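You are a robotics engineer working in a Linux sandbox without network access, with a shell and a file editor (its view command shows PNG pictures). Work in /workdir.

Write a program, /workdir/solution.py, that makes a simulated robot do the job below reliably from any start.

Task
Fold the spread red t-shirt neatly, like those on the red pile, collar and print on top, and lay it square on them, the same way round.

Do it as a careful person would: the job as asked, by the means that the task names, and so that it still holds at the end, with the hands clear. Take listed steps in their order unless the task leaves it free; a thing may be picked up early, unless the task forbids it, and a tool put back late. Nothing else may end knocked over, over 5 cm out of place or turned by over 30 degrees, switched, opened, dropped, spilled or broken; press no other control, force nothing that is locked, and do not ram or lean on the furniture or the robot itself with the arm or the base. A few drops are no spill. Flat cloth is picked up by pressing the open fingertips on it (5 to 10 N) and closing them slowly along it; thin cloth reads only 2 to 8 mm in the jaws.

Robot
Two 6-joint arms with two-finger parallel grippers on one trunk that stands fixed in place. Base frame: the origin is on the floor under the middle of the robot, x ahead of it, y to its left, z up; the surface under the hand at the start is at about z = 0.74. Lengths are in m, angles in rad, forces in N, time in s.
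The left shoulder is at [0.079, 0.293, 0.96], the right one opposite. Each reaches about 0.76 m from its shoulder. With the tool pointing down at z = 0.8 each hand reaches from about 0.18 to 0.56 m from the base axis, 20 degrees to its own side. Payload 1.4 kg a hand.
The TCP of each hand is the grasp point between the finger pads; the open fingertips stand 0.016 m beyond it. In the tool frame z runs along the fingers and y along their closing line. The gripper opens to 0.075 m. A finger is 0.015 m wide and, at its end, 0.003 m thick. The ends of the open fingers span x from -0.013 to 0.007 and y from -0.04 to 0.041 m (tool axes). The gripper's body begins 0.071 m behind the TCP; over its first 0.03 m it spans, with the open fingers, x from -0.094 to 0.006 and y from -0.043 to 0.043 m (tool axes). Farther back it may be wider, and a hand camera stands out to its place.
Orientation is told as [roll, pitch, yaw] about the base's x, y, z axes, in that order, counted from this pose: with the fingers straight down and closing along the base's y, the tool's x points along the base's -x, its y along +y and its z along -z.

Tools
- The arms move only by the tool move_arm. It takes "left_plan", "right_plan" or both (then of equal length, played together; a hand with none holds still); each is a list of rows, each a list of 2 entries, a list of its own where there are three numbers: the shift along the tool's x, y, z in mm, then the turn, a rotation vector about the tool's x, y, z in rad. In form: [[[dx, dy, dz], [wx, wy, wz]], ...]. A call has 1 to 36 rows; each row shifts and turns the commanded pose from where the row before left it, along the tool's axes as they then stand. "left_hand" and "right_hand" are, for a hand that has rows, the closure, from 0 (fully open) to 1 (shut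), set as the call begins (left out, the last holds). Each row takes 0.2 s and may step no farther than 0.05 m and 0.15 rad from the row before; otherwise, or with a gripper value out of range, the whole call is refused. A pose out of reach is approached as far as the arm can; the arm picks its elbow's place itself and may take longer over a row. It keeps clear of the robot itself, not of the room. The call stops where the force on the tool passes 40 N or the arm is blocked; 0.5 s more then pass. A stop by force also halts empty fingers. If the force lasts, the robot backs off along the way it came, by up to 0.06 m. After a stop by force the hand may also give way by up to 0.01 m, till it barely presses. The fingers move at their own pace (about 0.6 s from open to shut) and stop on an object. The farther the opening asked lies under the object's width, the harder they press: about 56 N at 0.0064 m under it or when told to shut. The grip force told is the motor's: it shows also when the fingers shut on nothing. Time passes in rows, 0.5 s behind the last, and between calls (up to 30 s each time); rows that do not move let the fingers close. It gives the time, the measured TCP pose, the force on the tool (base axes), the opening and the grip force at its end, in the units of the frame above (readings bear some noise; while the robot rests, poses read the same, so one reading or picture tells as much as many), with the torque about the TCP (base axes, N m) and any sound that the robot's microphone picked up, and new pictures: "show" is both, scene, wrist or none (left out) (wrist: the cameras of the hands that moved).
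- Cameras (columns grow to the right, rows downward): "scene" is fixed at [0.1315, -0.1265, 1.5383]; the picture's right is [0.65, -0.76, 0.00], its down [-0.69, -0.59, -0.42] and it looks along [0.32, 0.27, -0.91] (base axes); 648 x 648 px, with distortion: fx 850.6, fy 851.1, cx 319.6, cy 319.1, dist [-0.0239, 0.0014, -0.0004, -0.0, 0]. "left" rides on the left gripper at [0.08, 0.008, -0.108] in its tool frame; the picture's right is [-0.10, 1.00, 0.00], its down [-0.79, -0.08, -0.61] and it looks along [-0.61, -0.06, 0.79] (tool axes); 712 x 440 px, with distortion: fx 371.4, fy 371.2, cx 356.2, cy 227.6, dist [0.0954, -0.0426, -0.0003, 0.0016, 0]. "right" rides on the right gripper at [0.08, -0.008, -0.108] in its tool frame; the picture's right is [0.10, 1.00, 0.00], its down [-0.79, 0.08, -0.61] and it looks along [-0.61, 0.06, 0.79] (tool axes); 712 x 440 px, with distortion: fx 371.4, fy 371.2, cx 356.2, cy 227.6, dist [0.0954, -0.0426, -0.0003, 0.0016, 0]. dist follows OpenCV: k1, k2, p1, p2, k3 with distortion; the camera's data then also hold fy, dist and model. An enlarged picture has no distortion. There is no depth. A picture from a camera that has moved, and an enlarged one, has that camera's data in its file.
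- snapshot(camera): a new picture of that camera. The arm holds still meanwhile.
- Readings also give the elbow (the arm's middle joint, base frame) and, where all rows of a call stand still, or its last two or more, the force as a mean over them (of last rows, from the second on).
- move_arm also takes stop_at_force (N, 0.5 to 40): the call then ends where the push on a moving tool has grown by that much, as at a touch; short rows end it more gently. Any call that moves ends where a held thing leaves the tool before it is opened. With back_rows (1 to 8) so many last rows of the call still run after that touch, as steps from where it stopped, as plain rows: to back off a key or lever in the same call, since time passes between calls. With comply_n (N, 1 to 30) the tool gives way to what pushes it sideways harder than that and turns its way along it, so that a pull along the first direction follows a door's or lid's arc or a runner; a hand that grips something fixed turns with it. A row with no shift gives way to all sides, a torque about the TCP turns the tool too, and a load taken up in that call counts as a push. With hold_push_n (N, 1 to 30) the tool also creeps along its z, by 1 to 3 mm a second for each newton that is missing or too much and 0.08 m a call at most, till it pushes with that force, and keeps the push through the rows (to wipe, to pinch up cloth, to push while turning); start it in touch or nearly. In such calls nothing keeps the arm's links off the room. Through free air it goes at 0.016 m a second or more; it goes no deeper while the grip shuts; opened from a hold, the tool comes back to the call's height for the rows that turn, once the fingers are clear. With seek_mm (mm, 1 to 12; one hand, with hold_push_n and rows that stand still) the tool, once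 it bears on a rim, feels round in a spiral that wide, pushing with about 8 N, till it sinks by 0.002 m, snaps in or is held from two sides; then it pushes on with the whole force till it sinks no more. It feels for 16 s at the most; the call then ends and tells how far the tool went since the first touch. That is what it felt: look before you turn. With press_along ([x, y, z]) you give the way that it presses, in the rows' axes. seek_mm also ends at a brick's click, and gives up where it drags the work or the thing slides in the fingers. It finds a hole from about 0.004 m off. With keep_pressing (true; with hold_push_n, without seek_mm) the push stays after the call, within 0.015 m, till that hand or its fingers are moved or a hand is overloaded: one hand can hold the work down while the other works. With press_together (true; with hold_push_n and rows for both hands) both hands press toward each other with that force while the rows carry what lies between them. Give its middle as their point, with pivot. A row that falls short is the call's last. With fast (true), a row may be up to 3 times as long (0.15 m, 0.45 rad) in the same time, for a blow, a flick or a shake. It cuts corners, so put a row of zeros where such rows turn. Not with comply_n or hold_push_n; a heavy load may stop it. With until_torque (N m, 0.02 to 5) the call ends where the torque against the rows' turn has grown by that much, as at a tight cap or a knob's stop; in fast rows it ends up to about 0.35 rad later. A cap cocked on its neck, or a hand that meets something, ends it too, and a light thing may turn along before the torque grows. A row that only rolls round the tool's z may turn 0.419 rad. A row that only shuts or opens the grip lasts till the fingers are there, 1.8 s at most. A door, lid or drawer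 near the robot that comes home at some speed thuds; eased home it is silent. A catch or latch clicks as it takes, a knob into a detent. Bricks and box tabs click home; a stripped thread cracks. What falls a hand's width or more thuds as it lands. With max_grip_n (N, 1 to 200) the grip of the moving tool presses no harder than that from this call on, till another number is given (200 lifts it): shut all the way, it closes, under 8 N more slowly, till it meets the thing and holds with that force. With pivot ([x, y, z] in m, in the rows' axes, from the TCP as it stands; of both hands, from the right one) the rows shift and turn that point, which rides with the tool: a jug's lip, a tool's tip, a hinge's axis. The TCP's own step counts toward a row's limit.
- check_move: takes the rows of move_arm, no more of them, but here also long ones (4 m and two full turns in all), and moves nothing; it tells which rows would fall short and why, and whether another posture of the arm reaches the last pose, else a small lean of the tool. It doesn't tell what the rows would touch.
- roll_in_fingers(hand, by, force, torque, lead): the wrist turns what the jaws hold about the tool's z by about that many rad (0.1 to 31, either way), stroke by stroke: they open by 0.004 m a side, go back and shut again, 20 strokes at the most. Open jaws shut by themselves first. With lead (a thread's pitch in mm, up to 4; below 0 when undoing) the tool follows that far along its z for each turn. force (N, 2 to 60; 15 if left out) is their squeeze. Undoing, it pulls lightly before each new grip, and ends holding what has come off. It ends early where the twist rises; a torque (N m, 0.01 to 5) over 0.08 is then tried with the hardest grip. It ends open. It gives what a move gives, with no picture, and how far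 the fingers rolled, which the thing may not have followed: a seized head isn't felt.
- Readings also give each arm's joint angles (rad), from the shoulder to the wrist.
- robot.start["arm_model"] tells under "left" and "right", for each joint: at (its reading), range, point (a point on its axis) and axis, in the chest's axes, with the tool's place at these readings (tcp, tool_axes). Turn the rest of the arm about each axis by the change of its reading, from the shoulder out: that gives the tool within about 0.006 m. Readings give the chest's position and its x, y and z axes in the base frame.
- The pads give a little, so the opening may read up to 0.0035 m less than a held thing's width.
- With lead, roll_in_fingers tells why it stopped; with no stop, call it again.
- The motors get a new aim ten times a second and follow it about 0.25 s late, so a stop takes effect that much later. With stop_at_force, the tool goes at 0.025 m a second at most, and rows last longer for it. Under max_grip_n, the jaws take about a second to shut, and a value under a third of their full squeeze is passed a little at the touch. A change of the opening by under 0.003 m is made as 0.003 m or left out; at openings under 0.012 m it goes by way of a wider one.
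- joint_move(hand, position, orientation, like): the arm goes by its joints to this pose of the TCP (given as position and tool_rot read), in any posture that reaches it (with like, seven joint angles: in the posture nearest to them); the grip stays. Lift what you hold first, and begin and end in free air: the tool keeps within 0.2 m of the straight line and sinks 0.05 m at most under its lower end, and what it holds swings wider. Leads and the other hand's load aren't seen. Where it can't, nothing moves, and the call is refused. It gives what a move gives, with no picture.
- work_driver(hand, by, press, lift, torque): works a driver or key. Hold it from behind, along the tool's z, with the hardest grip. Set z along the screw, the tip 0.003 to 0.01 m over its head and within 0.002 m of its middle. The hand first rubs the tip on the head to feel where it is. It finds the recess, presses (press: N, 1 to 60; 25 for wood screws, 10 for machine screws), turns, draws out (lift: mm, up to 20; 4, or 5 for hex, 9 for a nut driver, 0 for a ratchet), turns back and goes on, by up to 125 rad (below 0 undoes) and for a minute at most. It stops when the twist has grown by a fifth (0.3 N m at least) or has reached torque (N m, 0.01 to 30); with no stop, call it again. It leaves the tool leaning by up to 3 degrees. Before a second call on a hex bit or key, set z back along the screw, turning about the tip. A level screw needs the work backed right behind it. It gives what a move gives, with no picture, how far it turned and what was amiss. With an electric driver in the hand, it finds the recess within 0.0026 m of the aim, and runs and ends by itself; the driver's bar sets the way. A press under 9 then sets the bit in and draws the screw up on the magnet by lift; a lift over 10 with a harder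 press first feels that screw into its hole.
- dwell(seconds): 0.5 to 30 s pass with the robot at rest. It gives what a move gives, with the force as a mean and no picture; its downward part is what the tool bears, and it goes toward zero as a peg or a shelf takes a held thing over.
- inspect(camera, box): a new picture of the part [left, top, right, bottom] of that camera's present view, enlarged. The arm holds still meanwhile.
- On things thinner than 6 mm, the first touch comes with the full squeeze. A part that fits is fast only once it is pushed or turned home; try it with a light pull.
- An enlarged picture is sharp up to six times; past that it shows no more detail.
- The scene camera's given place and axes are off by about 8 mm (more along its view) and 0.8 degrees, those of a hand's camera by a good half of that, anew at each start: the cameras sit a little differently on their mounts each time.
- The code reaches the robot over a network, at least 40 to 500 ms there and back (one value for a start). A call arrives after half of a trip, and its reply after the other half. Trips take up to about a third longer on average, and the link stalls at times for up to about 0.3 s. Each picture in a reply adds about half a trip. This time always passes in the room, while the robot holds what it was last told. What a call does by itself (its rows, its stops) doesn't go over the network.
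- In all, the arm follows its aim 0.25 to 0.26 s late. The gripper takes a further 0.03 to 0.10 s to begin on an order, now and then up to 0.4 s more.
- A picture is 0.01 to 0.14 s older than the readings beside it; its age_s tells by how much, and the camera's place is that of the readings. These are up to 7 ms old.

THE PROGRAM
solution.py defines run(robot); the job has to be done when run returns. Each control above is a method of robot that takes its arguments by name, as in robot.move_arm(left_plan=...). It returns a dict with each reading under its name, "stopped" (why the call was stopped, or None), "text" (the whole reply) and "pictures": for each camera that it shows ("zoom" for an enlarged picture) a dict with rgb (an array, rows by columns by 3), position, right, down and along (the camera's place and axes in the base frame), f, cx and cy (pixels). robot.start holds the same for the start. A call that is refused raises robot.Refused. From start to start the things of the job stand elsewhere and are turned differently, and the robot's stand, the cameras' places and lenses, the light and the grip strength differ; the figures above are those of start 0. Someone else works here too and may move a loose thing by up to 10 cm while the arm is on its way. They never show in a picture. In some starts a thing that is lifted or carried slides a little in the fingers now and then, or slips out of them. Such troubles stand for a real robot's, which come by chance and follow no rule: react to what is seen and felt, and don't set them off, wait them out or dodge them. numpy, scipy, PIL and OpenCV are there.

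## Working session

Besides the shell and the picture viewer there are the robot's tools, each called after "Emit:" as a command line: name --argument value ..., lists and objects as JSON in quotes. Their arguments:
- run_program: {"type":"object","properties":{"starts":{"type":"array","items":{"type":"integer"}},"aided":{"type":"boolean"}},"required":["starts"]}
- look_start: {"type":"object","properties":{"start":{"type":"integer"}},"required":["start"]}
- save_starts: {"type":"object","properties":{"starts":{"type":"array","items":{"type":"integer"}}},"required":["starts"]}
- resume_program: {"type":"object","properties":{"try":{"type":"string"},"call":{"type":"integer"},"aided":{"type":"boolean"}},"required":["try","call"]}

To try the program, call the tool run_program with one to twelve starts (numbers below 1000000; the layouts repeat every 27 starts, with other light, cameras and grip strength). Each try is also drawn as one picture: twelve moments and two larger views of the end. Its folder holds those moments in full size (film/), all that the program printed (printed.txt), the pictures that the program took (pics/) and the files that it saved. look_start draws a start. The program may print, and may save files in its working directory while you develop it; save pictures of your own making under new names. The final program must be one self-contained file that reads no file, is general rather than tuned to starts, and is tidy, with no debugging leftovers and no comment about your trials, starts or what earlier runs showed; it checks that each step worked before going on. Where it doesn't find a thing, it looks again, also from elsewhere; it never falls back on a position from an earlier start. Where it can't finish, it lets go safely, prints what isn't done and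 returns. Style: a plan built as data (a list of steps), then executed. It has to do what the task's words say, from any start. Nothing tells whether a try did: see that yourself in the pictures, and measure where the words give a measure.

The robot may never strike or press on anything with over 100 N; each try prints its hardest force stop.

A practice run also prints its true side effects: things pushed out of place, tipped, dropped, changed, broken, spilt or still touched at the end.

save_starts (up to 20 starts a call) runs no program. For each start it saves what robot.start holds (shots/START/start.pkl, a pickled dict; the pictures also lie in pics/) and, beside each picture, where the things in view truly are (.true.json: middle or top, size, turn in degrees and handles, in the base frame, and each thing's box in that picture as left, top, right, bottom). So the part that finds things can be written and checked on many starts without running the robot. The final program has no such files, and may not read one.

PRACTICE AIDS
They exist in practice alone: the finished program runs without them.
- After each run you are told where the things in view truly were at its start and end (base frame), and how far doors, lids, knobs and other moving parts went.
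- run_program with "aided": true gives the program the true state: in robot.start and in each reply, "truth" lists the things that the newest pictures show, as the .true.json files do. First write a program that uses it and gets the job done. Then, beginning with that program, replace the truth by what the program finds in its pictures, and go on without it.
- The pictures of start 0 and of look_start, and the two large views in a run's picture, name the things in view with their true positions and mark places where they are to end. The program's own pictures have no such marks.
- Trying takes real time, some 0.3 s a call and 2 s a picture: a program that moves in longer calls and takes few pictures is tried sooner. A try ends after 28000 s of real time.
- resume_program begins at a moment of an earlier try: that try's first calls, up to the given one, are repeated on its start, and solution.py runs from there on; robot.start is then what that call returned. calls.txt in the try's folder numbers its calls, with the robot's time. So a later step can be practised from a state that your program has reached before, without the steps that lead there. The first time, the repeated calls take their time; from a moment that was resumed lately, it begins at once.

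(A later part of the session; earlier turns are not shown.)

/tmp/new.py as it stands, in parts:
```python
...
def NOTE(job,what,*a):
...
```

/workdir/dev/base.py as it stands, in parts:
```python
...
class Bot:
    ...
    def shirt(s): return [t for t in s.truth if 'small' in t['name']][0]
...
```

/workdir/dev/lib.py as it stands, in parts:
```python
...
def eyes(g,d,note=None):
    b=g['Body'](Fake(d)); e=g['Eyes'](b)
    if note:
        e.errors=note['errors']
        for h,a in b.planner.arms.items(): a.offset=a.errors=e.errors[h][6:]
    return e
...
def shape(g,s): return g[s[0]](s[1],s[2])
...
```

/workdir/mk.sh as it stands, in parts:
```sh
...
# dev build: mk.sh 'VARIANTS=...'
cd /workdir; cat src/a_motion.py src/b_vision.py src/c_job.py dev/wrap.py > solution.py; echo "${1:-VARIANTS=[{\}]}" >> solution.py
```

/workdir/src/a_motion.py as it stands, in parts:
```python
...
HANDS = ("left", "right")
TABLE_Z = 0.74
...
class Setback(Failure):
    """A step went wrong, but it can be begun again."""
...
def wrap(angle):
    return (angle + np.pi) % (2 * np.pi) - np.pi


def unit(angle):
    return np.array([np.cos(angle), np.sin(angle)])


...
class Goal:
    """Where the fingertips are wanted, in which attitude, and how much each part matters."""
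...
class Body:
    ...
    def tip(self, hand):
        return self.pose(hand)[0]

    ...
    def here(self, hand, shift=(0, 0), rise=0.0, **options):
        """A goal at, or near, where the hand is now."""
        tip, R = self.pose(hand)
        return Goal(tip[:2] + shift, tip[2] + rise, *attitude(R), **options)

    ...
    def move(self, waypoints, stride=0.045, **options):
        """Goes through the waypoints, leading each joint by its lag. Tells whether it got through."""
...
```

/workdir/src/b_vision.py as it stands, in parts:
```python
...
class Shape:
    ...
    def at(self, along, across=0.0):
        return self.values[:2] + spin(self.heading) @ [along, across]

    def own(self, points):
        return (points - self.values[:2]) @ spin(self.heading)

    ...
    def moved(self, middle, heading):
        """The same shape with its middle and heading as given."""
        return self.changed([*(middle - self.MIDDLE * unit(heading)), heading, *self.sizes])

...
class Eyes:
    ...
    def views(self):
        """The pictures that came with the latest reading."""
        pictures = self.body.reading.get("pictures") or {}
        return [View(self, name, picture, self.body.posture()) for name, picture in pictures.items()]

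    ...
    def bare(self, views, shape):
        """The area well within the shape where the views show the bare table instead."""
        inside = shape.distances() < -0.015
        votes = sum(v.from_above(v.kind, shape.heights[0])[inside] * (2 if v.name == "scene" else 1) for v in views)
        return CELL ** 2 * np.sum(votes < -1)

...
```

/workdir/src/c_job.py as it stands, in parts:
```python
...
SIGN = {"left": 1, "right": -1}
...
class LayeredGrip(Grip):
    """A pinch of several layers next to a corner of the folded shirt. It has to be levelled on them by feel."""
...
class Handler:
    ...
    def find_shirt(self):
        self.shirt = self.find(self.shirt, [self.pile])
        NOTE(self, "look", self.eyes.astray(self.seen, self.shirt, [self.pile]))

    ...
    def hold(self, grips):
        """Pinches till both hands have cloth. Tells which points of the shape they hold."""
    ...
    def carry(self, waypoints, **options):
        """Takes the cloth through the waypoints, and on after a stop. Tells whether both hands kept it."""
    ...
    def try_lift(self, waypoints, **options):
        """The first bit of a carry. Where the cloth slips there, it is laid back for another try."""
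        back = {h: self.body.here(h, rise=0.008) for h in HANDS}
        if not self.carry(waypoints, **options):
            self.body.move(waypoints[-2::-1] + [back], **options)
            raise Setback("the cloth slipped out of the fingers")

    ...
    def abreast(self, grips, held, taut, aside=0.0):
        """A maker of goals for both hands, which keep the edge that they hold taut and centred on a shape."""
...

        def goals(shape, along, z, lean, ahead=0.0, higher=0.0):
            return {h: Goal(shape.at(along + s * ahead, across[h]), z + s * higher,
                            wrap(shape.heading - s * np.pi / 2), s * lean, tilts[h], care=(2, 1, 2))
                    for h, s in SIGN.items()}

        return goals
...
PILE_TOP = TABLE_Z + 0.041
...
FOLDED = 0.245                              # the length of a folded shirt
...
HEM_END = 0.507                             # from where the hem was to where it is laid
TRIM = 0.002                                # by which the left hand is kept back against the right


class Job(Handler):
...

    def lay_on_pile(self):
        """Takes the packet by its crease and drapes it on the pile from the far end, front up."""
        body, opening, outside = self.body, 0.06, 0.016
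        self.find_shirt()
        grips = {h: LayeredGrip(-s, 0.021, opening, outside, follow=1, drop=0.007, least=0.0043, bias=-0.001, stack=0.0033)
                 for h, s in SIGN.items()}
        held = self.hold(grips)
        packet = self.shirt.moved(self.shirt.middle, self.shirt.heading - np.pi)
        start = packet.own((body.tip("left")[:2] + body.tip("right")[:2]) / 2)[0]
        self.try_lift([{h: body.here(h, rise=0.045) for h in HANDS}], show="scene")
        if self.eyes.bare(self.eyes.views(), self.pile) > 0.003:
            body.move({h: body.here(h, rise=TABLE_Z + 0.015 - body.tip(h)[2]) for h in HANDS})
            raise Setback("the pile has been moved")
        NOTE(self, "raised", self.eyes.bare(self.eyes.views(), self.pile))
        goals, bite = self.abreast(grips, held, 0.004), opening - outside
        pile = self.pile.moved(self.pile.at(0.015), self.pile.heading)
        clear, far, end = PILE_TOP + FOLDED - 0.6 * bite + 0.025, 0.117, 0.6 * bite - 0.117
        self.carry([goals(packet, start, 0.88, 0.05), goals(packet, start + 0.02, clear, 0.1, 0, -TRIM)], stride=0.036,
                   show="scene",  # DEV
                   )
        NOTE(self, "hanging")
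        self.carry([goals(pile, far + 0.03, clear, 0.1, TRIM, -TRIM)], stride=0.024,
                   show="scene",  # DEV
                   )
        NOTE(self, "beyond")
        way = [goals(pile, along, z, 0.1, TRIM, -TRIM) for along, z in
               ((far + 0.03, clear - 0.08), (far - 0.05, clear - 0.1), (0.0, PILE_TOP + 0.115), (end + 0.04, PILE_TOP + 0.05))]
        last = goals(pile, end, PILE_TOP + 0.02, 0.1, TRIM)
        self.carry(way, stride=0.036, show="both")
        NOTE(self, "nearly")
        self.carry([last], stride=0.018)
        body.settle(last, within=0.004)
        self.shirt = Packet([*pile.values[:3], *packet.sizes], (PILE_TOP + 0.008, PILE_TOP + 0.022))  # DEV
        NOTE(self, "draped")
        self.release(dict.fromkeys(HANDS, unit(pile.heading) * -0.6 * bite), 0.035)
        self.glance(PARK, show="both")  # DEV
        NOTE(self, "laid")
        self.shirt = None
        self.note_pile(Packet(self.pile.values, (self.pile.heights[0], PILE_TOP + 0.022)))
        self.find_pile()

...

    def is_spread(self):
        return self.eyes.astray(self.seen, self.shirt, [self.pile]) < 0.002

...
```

View /workdir/dev/m.png

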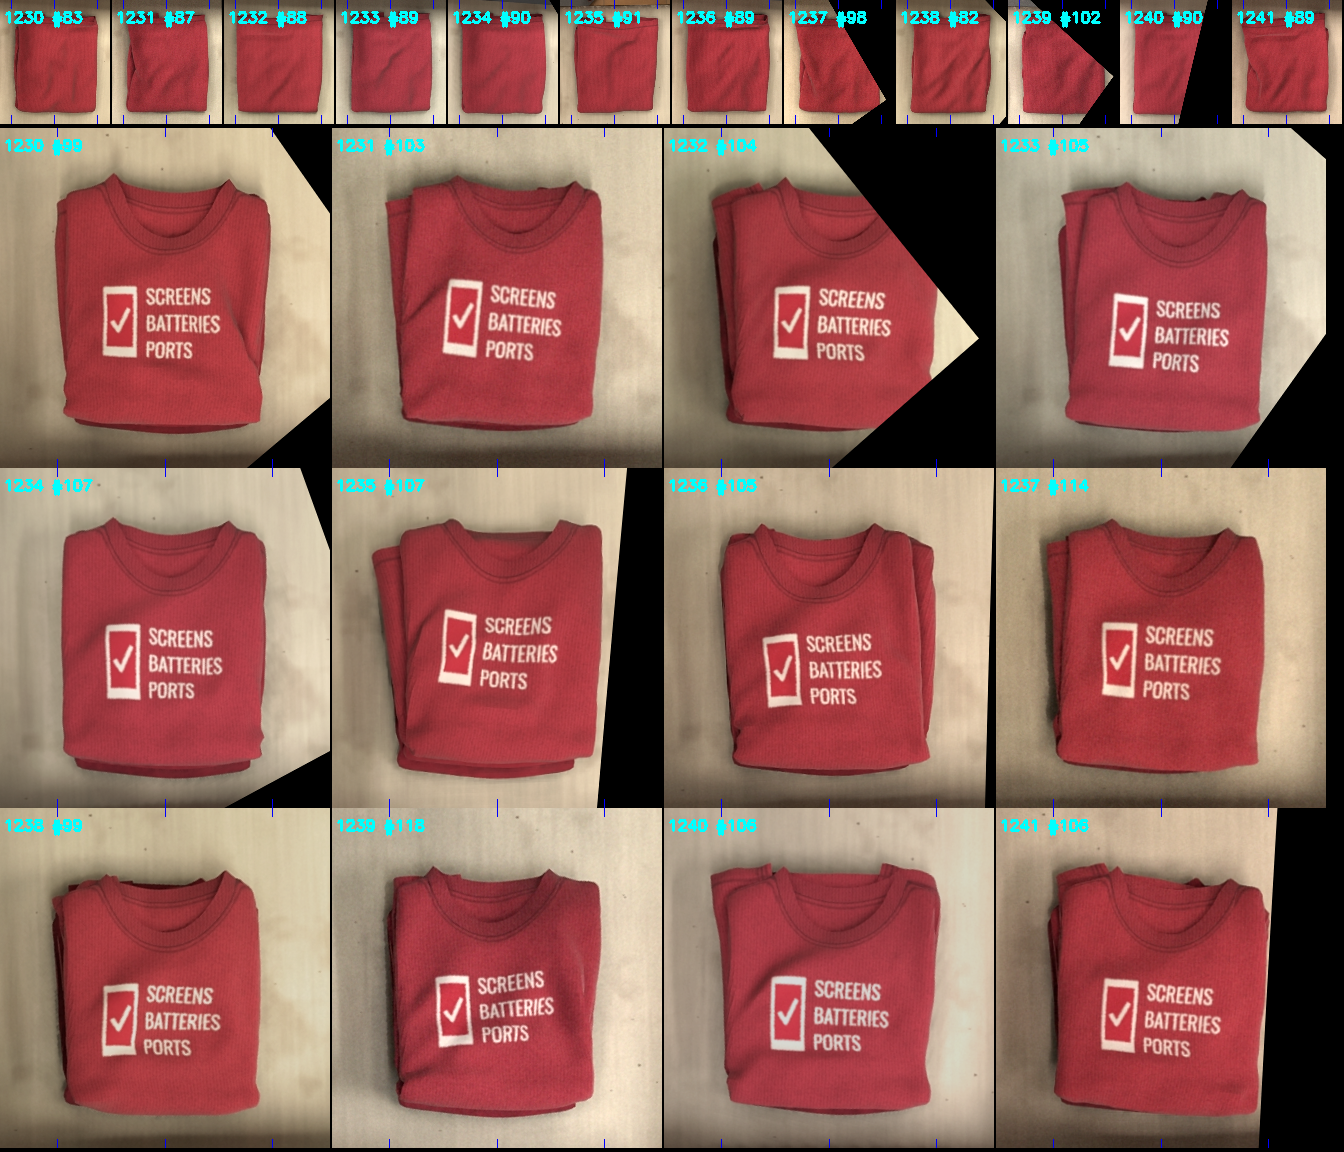

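```bash
cd /workdir/dev; BARE=1 python3 stage.py 041 'lay the shirt' pile last 4 0.001 -0.16,0.16,-0.15,0.15 right; python3 dr.py 041 | tail -4 | cut -c1-260;  python3 dr.py 040 | tail -4 | cut -c1-260
```

```text
mean [ -4.1   -0.83  -3.5   -4.81  -0.73  -3.41   0.4   -3.83  -9.01  -2.48  -1.56   2.37  -4.33 -10.63  12.85 -16.07 -13.57   7.58  10.45  -4.66 -12.52 -11.27   7.33   8.21   1.56  -0.06]
sd [ 6.82  5.31  4.25  3.32  2.39  9.32  9.04  5.44  6.18  2.4   9.47 10.48  5.19  6.55  3.22 10.87  6.52  8.63  2.65  1.18  9.61  5.7   8.43  2.1   1.24  1.17]
corr laid neck [ 0.25 -0.26 -0.35 -0.13  0.01  0.28 -0.03 -0.42 -0.32  0.04  0.22 -0.1  -0.38 -0.25  0.17  0.98  0.01 -0.16 -0.2   0.48  1.   -0.23  0.13 -0.01  0.29  0.46]
corr laid hem [ 0.35  0.37  0.08 -0.42  0.04 -0.12 -0.25  0.19  0.43  0.28 -0.12 -0.23  0.21  0.46  0.37 -0.27  0.82 -0.34 -0.26 -0.49 -0.23  1.   -0.44 -0.3  -0.04  0.08]
mean [ -0.91  -3.82  -7.58  -5.67  -2.06  -5.44  -7.45  -7.08  -6.68  -2.21  -5.47  -7.6   -7.33  -6.33  13.03  -6.48 -10.98   7.75   7.99  -4.84  -4.52  -8.6   10.17   6.73   1.96   0.31]
sd [ 8.53  7.86  7.89  4.15  3.31 12.86 10.69  8.99  9.52  3.16 13.7  11.84  9.1  10.57  2.71 13.19 12.38 12.61  3.17  1.89 13.51 13.05 13.92  2.02  0.96  0.79]
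corr laid neck [ 0.48 -0.14 -0.77  0.18 -0.07  0.72  0.4  -0.75 -0.46  0.02  0.73  0.42 -0.74 -0.47  0.33  0.99 -0.68 -0.1   0.19  0.04  1.   -0.66  0.04  0.43  0.29  0.02]
corr laid hem [-0.34  0.27  0.71 -0.25 -0.19 -0.59 -0.24  0.69  0.44  0.41 -0.63 -0.33  0.7   0.5   0.24 -0.68  0.99 -0.06 -0.21  0.26 -0.66  1.   -0.19 -0.4  -0.45 -0.15]Traceback (most recent call last):
  File "/workdir/dev/stage.py", line 14, in <module>
    e=eyes(g,d,nt); s=shape(g,nt['shapes'][0]); n=nt['n']
                      ~~~~~^^^^^^^^^^^^^^^^^^^
  File "/workdir/dev/lib.py", line 30, in shape
    def shape(g,s): return g[s[0]](s[1],s[2])
                             ~^^^
TypeError: 'NoneType' object is not subscriptable
```

View /workdir/dev/m.png

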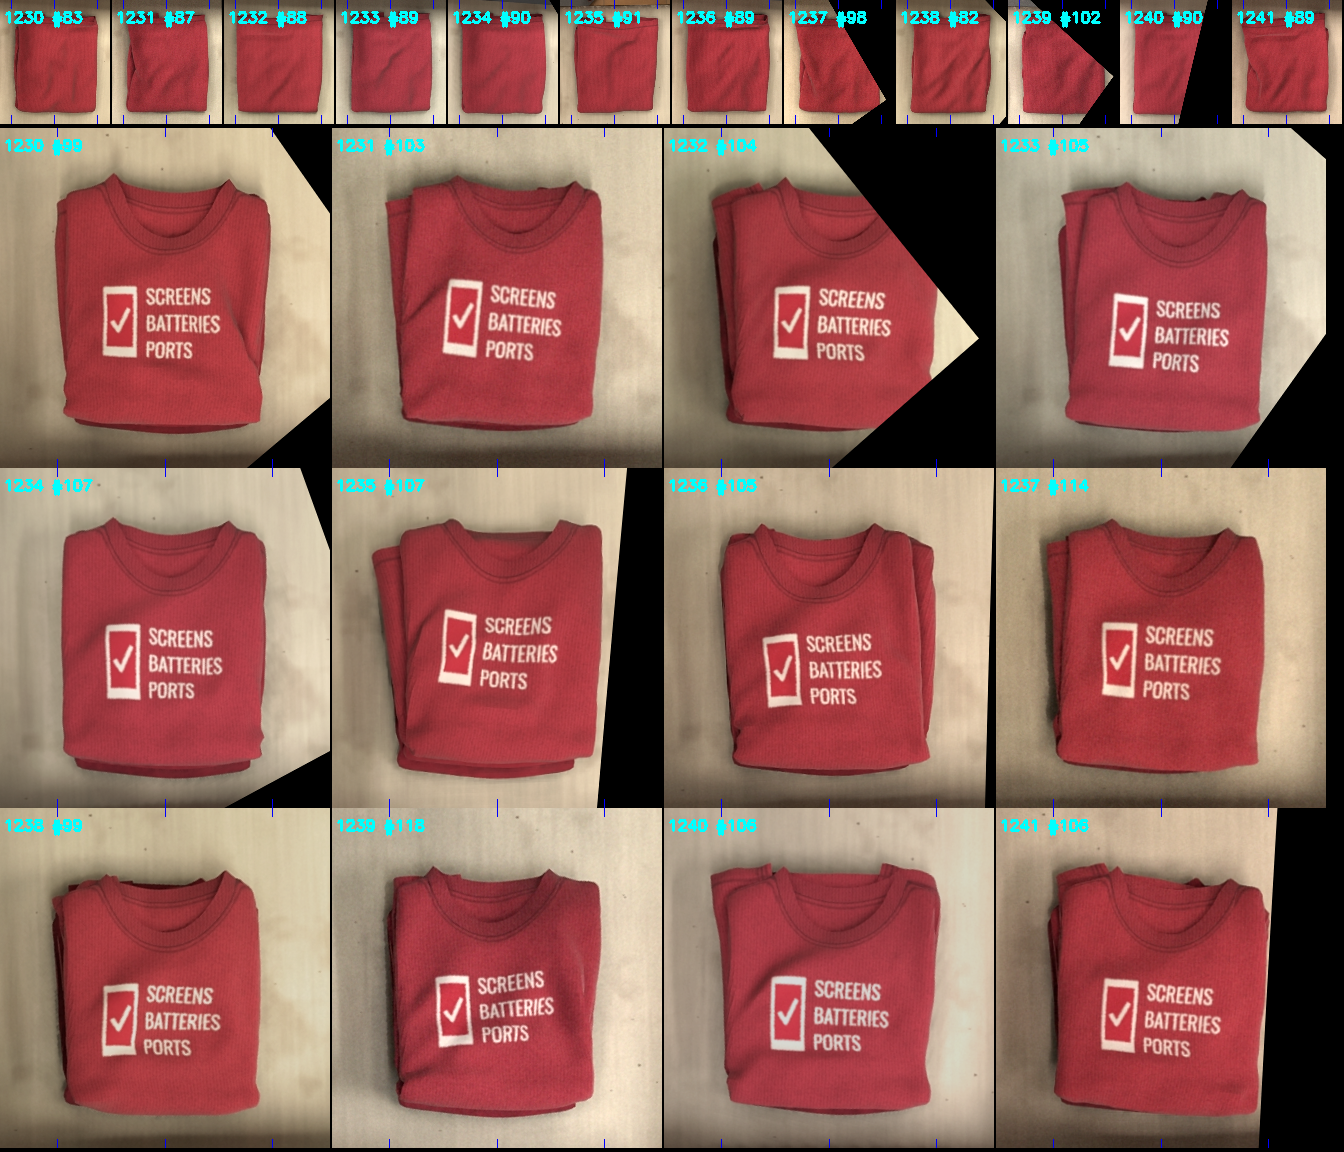

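```bash
cd /workdir/dev; sed -i "s/s=shape(g,nt\['shapes'\]\[0\])/s=shape(g,nt['shapes'][0] or nt['shapes'][1])/" stage.py; BARE=1 python3 stage.py 041 'lay the shirt' pile last 4 0.001 -0.16,0.16,-0.15,0.15 right
```

```text
(no output)
```

View /workdir/dev/m.png

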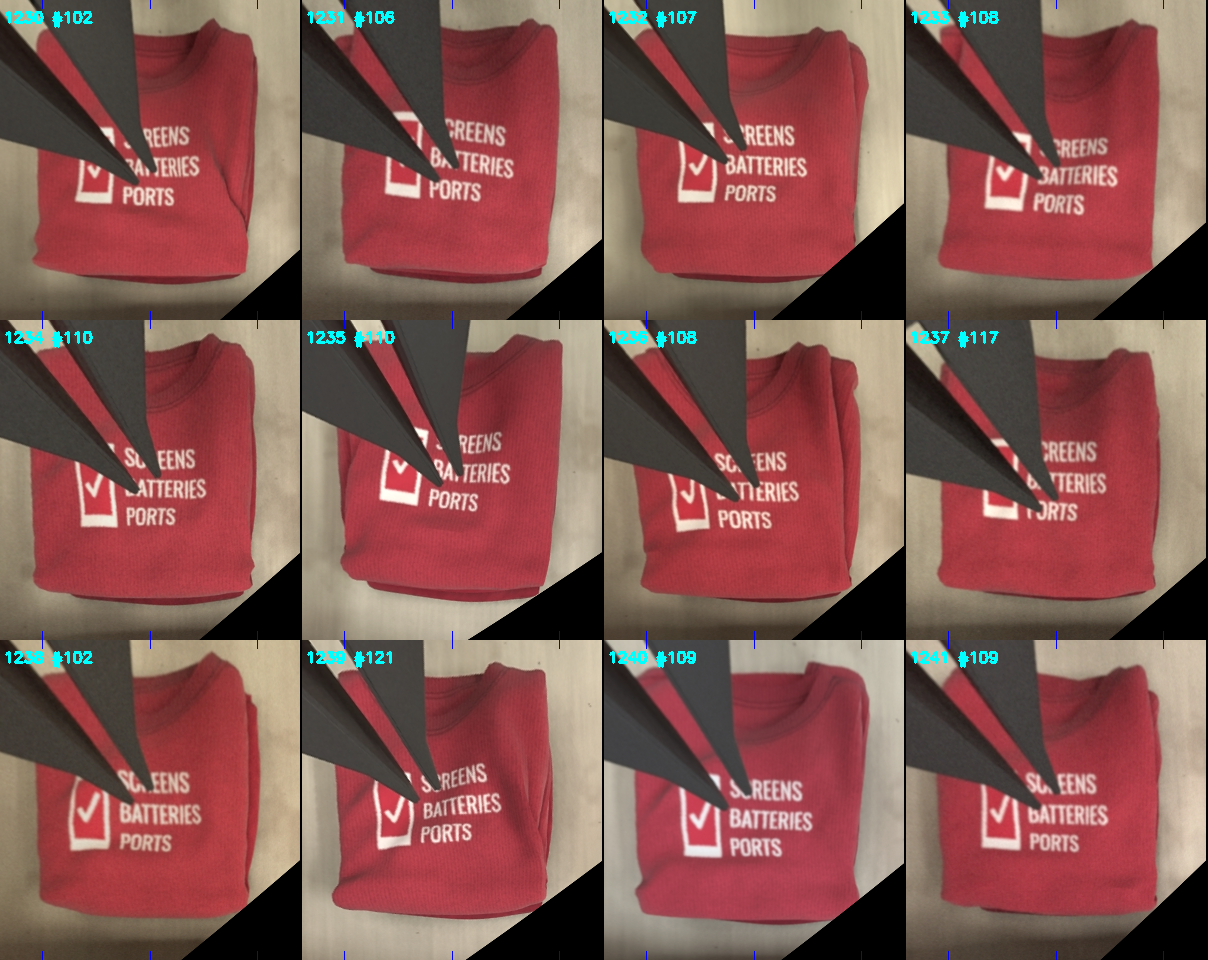

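```bash
cd /workdir; grep -l "has been moved" runs/0[2-4]*/log.txt 2>/dev/null; grep -h "setback" runs/0[3-4]*/log.txt | cut -c1-70 | sort | uniq -c; cp src/c_job.py dev/old_job_041.py; python3 - <<'EOF'
p='src/c_job.py'; s=open(p).read()
def rep(a,b):
    global s
    assert s.count(a)==1,(a,s.count(a)); s=s.replace(a,b)
rep('''        def goals(shape, along, z, lean, ahead=0.0, higher=0.0):
            return {h: Goal(shape.at(along + s * ahead, across[h]), z + s * higher,
                            wrap(shape.heading - s * np.pi / 2), s * lean, tilts[h], care=(2, 1, 2))
                    for h, s in SIGN.items()}
''','''        def goals(shape, along, z, lean):
            return {h: Goal(shape.at(along, across[h]), z, wrap(shape.heading - s * np.pi / 2), s * lean, tilts[h],
                            care=(2, 1, 2)) for h, s in SIGN.items()}
''')
rep("TRIM = 0.002                                # by which the left hand is kept back against the right\n","")
a=s.index("    def lay_on_pile(self):"); b=s.index('        NOTE(self, "nearly")')
s=s[:a]+'''    def lay_on_pile(self):
        """Takes the packet by its crease and drapes it on the pile from the far end, front up."""
        body, opening, outside = self.body, 0.06, 0.016
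        self.find_shirt()
        grips = {h: LayeredGrip(-s, 0.021, opening, outside, follow=1, drop=0.007, least=0.0043, bias=-0.001,
                                stack=0.0033) for h, s in SIGN.items()}
        held = self.hold(grips)
        packet = self.shirt.moved(self.shirt.middle, self.shirt.heading - np.pi)
        start = packet.own((body.tip("left")[:2] + body.tip("right")[:2]) / 2)[0]
        self.try_lift([{h: body.here(h, rise=0.045) for h in HANDS}], show="scene")
        if self.eyes.bare(self.eyes.views(), self.pile) > 0.003:
            body.move({h: body.here(h, rise=TABLE_Z + 0.015 - body.tip(h)[2]) for h in HANDS})
            raise Setback("the pile has been moved")
        NOTE(self, "raised", self.eyes.bare(self.eyes.views(), self.pile))
        goals, pile = self.abreast(grips, held, 0.004), self.pile.moved(self.pile.at(0.015), self.pile.heading)
        bite = 0.6 * (opening - outside)                # the length that is bunched in the jaws
        clear = PILE_TOP + FOLDED - bite + 0.025        # the height from which the packet hangs clear of the pile
        beyond, end = 0.147, bite - 0.117               # along the pile, from its middle
        self.carry([goals(packet, start, 0.88, 0.05), goals(packet, start + 0.02, clear, 0.1)], stride=0.036)
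        self.carry([goals(pile, beyond, clear, 0.1)], stride=0.024)
        way = ((beyond, clear - 0.08), (beyond - 0.08, clear - 0.1), (0, PILE_TOP + 0.115),
               (end + 0.04, PILE_TOP + 0.05))
        self.carry([goals(pile, along, z, 0.1) for along, z in way], stride=0.036)
        last = goals(pile, end, PILE_TOP + 0.02, 0.1)
'''+s[b:]
rep("unit(pile.heading) * -0.6 * bite), 0.035)","-bite * unit(pile.heading)), 0.035)")
s=s.replace("is_spread","fits_outline")
open(p,'w').write(s)
EOF
cat > mkfinal.sh <<'EOF'
#!/bin/bash
cd /workdir; cat src/a_motion.py src/b_vision.py src/c_job.py | grep -vE 'NOTE\(|# DEV' > ${1:-solution.py}
EOF
chmod +x mkfinal.sh; ./mkfinal.sh dev/final.py; awk 'length>120{print FILENAME": "FNR": "length": "$0}' dev/final.py; python3 -m pyflakes dev/final.py 2>&1 | head; wc -l dev/final.py; sed -n '/^# -* handling cloth/,$p' dev/final.py | sed -n 1,330p
```

```text
dev/final.py: 494: 122:                         cv2.circle(free, np.int32(pixel).tolist(), int(self.lens[0, 0] * (radius + 0.025) / depth), 0, -1)
dev/final.py: 574: 122:             score = cv2.matchTemplate(seen, np.float32(np.where(distance < 0, 1, -1.0 * (distance < 0.02))), cv2.TM_CCORR)
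dev/final.py: 1165: 121:             self.approach([goal(beside, 0.035, 0.9, 0.1), goal(beside, 0.035, 0.84, 0.5)], pile, gaps={"right": MAX_GAP})
dev/final.py: 1279: 121:     Step("fold the hem up to the collar", Place(0.267, -0.045, 0, (0.016, 0.04), 0.11), Job.fold_hem, (), Job.is_packet),
python3.13: No module named pyflakes
1296 dev/final.py
# ---------------------------------------------------------------- handling cloth

PARK = {h: Goal([0.33, 0.44 * s], 0.95, yaw=-1.1 * s, firm=0.05) for h, s in SIGN.items()}
NEARLY_SHUT = 0.006
EMPTY = 0.0005                              # jaws that read less hold nothing
PINCH_PUSH = 6
WIPE = 0.02                                 # by which opening jaws brush the pinched bit of cloth flat


class Grip:
    """A pinch across the cloth's edge, with one finger on the cloth and one on the table beside it."""

    def __init__(self, point, outward, outer, opening, outside=0.013, follow=1.0):
        self.point = point                  # of the edge, in the shape's axes
        self.outward = outward              # the way off the cloth, in the shape's axes
        self.outer = outer                  # the sign, along the tool's y, of the finger on the table
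        self.opening = opening
        self.outside = outside              # how far off the edge that finger stands
        self.follow = follow                # 1 keeps the inner finger in place as the jaws shut
        self.drop = 0.002                   # by which the outer fingertip comes down ahead of the inner
        self.tilt = 0.0
        self.least = 0.0015                 # what the jaws read when they hold all layers

    def widen(self):
        """Makes the next try take a larger bite."""
        self.opening, self.outside = self.opening + 0.004, self.outside + 0.002

    def lean(self, drop):
        return -self.outer * drop / self.opening

    def way_out(self, shape):
        return unit(shape.heading + self.outward)

    def goal(self, shape, rise, firm=1.0):
        return Goal(shape.at(*self.point) + self.way_out(shape) * (self.outside - self.opening / 2),
                    shape.heights[0] + rise, wrap(shape.heading + self.outward - self.outer * np.pi / 2),
                    self.lean(self.drop), self.tilt, care=(2, 30, 1), firm=firm)


class LayeredGrip(Grip):
    """A pinch of several layers next to a corner of the folded shirt. It has to be levelled on them by feel."""

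    def __init__(self, side, inset, opening, outside, follow, drop, least, bias, stack=-np.inf):
        super().__init__(None, np.pi, -side, opening, outside, follow)
        self.drop, self.tilt, self.least = drop, 0.45, least
        self.side = side                    # of the shape, 1 for its left
        self.inset = inset                  # how far from the corner the fingers come down
        self.bias = bias                    # by which the outer fingertip is set lower than level
        self.stack = stack                  # how high the inner fingertip stands when it is on all layers
        self.corner = None

    def widen(self):
        super().widen()
        self.inset += 0.004

    def set_beside(self, corner):
        self.corner, self.point = corner, corner - [0, self.side * self.inset]


class Handler:
    """Looks at the shirt and the pile, and slides, pinches, carries and lets go of cloth."""

    def __init__(self, robot):
        self.body = Body(robot)
        self.eyes = Eyes(self.body)
        self.shirt = None
        self.pile = None
        self.seen = []                      # the views of the last look with the arms aside

    def glance(self, goals, show="wrist", **options):
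        self.body.move(goals, show=show, **options)
        return self.eyes.views()

    def overlook(self, place):
        """Views of this place from each hand that gets over it, one after the other."""
        views = []
        for hand in HANDS:
            way = place - SHOULDERS[hand]
            if np.linalg.norm(way) < REACH + 0.02:
                bearing = np.arctan2(way[1], way[0])
                goal = Goal(place - 0.08 * unit(bearing), 0.97, bearing, tilt=-0.3, firm=0.1)
                views += [v for v in self.glance({**PARK, hand: goal}, gaps={hand: NEARLY_SHUT}) if v.name == hand]
        return views

    def find(self, shape, others, closely=False):
        """Takes the arms aside and finds the shape anew; from nearby too, if that is asked or needed."""
        self.seen = self.glance(PARK, show="both")
        places = [[shape.middle] * closely, [shape.middle], [shape.middle + [0, y] for y in (-0.12, 0.12)]]
        for look_from, enough in zip(places, (0.6, 0.45, 0.35)):
            self.seen += [view for place in look_from for view in self.overlook(place)]
            found = self.eyes.search(self.seen, shape, 0.2, 0.8, others)
            if found:
                found, share = self.eyes.refine(self.seen, found, others)
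                if share > enough:
                    return found
        raise Failure("the cloth is not to be seen in the shape that it should have")

    def find_shirt(self):
        self.shirt = self.find(self.shirt, [self.pile])

    def find_pile(self):
        self.note_pile(self.find(self.pile, [self.shirt] if self.shirt else [], closely=True))

    def note_pile(self, pile):
        self.pile = pile
        half = np.r_[0.122, 0.108, pile.heights[1] + 0.01 - TABLE_Z]
        self.body.planner.obstacles = [(np.r_[pile.middle, TABLE_Z], half)]

    def track(self, views, swing, **options):
        """The shirt's place fitted anew, with its sizes kept, and the share of the borders that it meets."""
        spread = np.r_[0.02, 0.02, swing, 0 * self.shirt.sizes]
        return self.eyes.refine(views, self.shirt, [self.pile], spread, **options)

    def approach(self, waypoints, shape, **options):
        """Brings the hands to just above their work, and makes sure that it is still there."""
        self.body.move(waypoints, show="both", **options)
        if self.body.reading["stopped"]:
            raise Setback("an arm was stopped on its way")
        views = self.eyes.views()
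        if self.eyes.bare(views, shape) > 0.003:
            raise Setback("the cloth has been moved")
        return views

    def downward(self, hands):
        """The way to the table in the tools' axes."""
        way = -sum(self.body.pose(h)[1][2] for h in hands)
        return (way / np.linalg.norm(way)).tolist()

    def press(self, hands, force):
        """Lets the hands sink till they bear on the table with this force."""
        body = self.body
        for rows in (10, 4, 4, 4, 4, 4):
            before = {h: body.tip(h)[2] for h in hands}
            body.wait(hands, rows, hold_push_n=force, press_along=self.downward(hands))
            if all(before[h] - 0.004 < body.tip(h)[2] < TABLE_Z + 0.018 for h in hands):
                return

    def drag(self, stages, push):
        """Takes hands that bear on the table through the stages, and makes up for what they trail."""
        body = self.body
        body.shove(stages, 0.02, hold_push_n=push)
        for hand, goal in stages[-1].items():
            goal.tip[2] = body.tip(hand)[2]
        if max(np.linalg.norm(g.tip - body.tip(h)) for h, g in stages[-1].items()) > 0.008:
            body.shove(stages[-1:], 0.02, hold_push_n=push)

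    def slide(self, target, spots):
        """Presses a hand on each spot of the shirt and slides it to the target."""
        body, shirt = self.body, self.shirt
        angle, packed = target.heading - shirt.heading, isinstance(shirt, Packet)

        def goals(spots, share, heights, firm=1.0):
            return {h: Goal(shirt.toward(target, share).at(*spots[h]), heights[h], -0.8 * s + (share - 0.5) * angle,
                            care=(1.5, 1, 1), firm=firm) for h, s in SIGN.items()}

        self.approach([goals(spots, 0, dict.fromkeys(HANDS, shirt.heights[-1] + rise), firm)
                       for rise, firm in ((0.09, 0.1), (0.045, 0.5), (0.025, 1.0), (0.015, 1.0))],
                      shirt, gaps=dict.fromkeys(HANDS, NEARLY_SHUT))
        self.press(HANDS, 4 if packed else 3)
        held, heights = {h: shirt.own(body.tip(h)[:2]) for h in HANDS}, {h: body.tip(h)[2] for h in HANDS}
        count = int(abs(angle) / 0.2) + 1
        self.drag([goals(held, (i + 1) / count, heights) for i in range(count)], 4 if packed else 2)
        ends = {h: body.tip(h)[:2] for h in HANDS}
        body.move({h: body.here(h, rise=0.08, firm=0.3) for h in HANDS})
        self.shirt = target
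        self.find_shirt()
        if packed:
            # The outline is nearly square, so a hand that kept its spot has to tell the quarter.
            quarters = [self.shirt.moved(self.shirt.middle, self.shirt.heading + k * np.pi / 2) for k in (0, -1, 1)]
            self.shirt = min(quarters, key=lambda s: min(np.linalg.norm(s.at(*held[h]) - ends[h]) for h in HANDS))
            if self.shirt is not quarters[0]:
                self.find_shirt()

    def place(self, x, y, heading, within, within_turn):
        """Slides the shirt, a quarter turn at a time, till it lies there."""
        for _ in range(6):
            target = self.shirt.changed([x, y, heading, *self.shirt.sizes])
            angle = abs(heading - self.shirt.heading)
            if (np.abs(target.values - self.shirt.values)[:2] < within).all() and angle < within_turn:
                return
            for share in np.array([1, 0.75, 0.5, 0.25]) / max(np.ceil(angle / 1.9), 1):
                spots = pressing_spots(self.shirt, self.shirt.toward(target, share))
                if spots:
                    break
            else:
                raise Failure("the shirt is out of reach")
            self.slide(self.shirt.toward(target, share), spots)
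        raise Failure("the shirt does not slide into place")

    def level(self, grips):
        """Rocks hands that bear on their outer fingertip to the inner one, then to where both bear.
        Tells for each how thick the cloth is there."""
        body = self.body

        def heights(side):
            return {h: body.tip(h)[2] + side * g.outer * g.opening / 2 * body.pose(h)[1][2, 1]
                    for h, g in grips.items()}

        def rock(drops):
            goals = {h: body.here(h, care=(2, 30, 1)) for h in grips}
            for hand, goal in goals.items():
                goal.angles[1] = grips[hand].lean(drops[hand])
            body.shove([goals] * 4, 0.02, hold_push_n=PINCH_PUSH, press_along=self.downward(grips))

        table = heights(1)
        rock(dict.fromkeys(grips, -0.003))
        cloth = heights(-1)
        rock({h: cloth[h] - table[h] + g.bias for h, g in grips.items()})
        return {h: cloth[h] - table[h] for h in grips}

    def hover(self, grips, layered):
        """Brings the open hands over their grips. Tells for each where its own camera shows the shirt."""
        for grip in layered.values():
            grip.set_beside(self.shirt.corner(grip.side))
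        views = self.approach([{h: g.goal(self.shirt, rise, firm) for h, g in grips.items()}
                               for rise, firm in ((0.09, 0.1), (0.05, 0.5), (0.032, 1.0), (0.024, 1.0))],
                              self.shirt, gaps={h: g.opening for h, g in grips.items()})
        near = dict.fromkeys(grips, self.shirt)
        for view in views:
            hand = view.name
            if hand in grips and isinstance(self.shirt, Shirt):
                shape, share = self.track([view], 0.01, focus=(self.body.tip(hand)[:2], 0.16))
                near[hand] = shape if share > 0.5 else self.shirt
            if hand in layered:
                layered[hand].set_beside(view.corner(near[hand], layered[hand].side))
        return near

    def touch_down(self, grips, layered):
        """Presses the open fingertips on the cloth, and farther in if one has missed some of its layers.
        Tells where each hand's camera showed the shirt, and where its inner fingertip stands."""
        body = self.body
        for last in (False, True):
            near = self.hover(grips, layered)
            goals = {h: g.goal(near[h], 0.014) for h, g in grips.items()}
            body.move(goals)
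            body.settle(goals, within=0.005)
            self.press(grips, PINCH_PUSH)
            inner = {h: body.tip(h)[:2] - g.way_out(self.shirt) * g.opening / 2 for h, g in grips.items()}
            felt = self.level(layered) if layered else {}
            thin = [g for h, g in layered.items() if felt[h] < g.stack]
            if last or not thin:
                return near, inner
            for grip in thin:
                grip.inset += 0.008
            body.move({h: body.here(h, rise=0.04) for h in grips})

    def pinch(self, grips):
        """Shuts the fingertips along the cloth. Tells at which points of the shape the inner ones stood."""
        body, layered = self.body, {h: g for h, g in grips.items() if isinstance(g, LayeredGrip)}
        near, inner = self.touch_down(grips, layered)
        ways = {h: g.way_out(self.shirt) for h, g in grips.items()}
        before, poses = {h: body.tip(h)[:2] for h in grips}, {}
        for hand, grip in grips.items():
            (p, R), shift = body.aim[hand], np.r_[ways[hand], 0] * grip.follow * (NEARLY_SHUT - grip.opening) / 2
            poses[hand] = [(p + shift * share, R) for share in (0.5, 1, 1, 1)]
        body.play(poses, "both", gaps=dict.fromkeys(grips, 0), hold_push_n=PINCH_PUSH, press_along=self.downward(grips))
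        for hand, grip in layered.items():
            # A hand that was drawn outward bore on its outer finger alone; another try makes up for that.
            grip.bias += -0.0012 if (body.tip(hand)[:2] - before[hand]) @ ways[hand] > 0.001 else 0.0012
        self.shirt = self.track(self.eyes.views(), 0.05)[0]
        held = {h: np.array([self.shirt.own(inner[h])[0], near[h].own(inner[h])[1]]) for h in grips}
        return held

    def hold(self, grips):
        """Pinches till both hands have cloth. Tells which points of the shape they hold."""
        held = {}
        for last in (False, False, True):
            held.update(self.pinch(grips))
            missed = {h: g for h, g in grips.items() if self.body.gap(h) < (EMPTY if last else g.least)}
            if not missed:
                return held
            together = any(isinstance(g, LayeredGrip) for g in grips.values())
            grips = grips if together else missed
            self.release({h: g.way_out(self.shirt) * 0.012 for h, g in grips.items()})
            if together:
                self.find_shirt()
            for grip in missed.values():
                grip.widen()
        raise Setback("the cloth could not be pinched")

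    def holding(self):
        return all(self.body.gap(h) > EMPTY for h in HANDS)

    def carry(self, waypoints, **options):
        """Takes the cloth through the waypoints, and on after a stop. Tells whether both hands kept it."""
        body = self.body
        body.move(waypoints, **options)
        if body.reading["stopped"]:
            nearest = np.argmin([np.linalg.norm(goals["left"].tip - body.tip("left")) for goals in waypoints])
            body.move(waypoints[nearest:], **options)
        return self.holding()

    def try_lift(self, waypoints, **options):
        """The first bit of a carry. Where the cloth slips there, it is laid back for another try."""
        back = {h: self.body.here(h, rise=0.008) for h in HANDS}
        if not self.carry(waypoints, **options):
            self.body.move(waypoints[-2::-1] + [back], **options)
            raise Setback("the cloth slipped out of the fingers")

    def release(self, shifts, gap=0.03):
        """Opens these hands, brushes each pinched bit of cloth over by its shift, and rises."""
        body = self.body
        body.move([{h: body.here(h, shift * share, 0.004 * share) for h, shift in shifts.items()}
                   for share in (0.1, 0.3, 0.6, 1.0)], gaps=dict.fromkeys(shifts, gap))
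        body.move([{h: body.here(h, shift * 0.3, rise, firm=firm) for h, shift in shifts.items()}
                   for rise, firm in ((0.025, 0.5), (0.09, 0.1))])

    def let_go(self):
        """Sets down whatever the hands may hold, and lifts them off it."""
        body = self.body
        gripping = [h for h in HANDS if body.shut[h]]
        if gripping:
            body.move({h: body.here(h, rise=min(0.83 - body.tip(h)[2], 0), firm=0.3) for h in gripping})
            self.release(dict.fromkeys(gripping, np.zeros(2)))
        body.move({h: body.here(h, rise=max(0.9 - body.tip(h)[2], 0), firm=0.1) for h in HANDS})

    def abreast(self, grips, held, taut, aside=0.0):
        """A maker of goals for both hands, which keep the edge that they hold taut and centred on a shape."""
        tilts = {h: attitude(self.body.pose(h)[1])[2] for h in HANDS}
        width = abs(grips["left"].corner[1] - grips["right"].corner[1]) + taut
        across = {h: aside + s * (width / 2 - abs(grips[h].corner[1]) + abs(held[h][1])) for h, s in SIGN.items()}

        def goals(shape, along, z, lean):
            return {h: Goal(shape.at(along, across[h]), z, wrap(shape.heading - s * np.pi / 2), s * lean, tilts[h],
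                            care=(2, 1, 2)) for h, s in SIGN.items()}

        return goals


# ---------------------------------------------------------------- the steps
```

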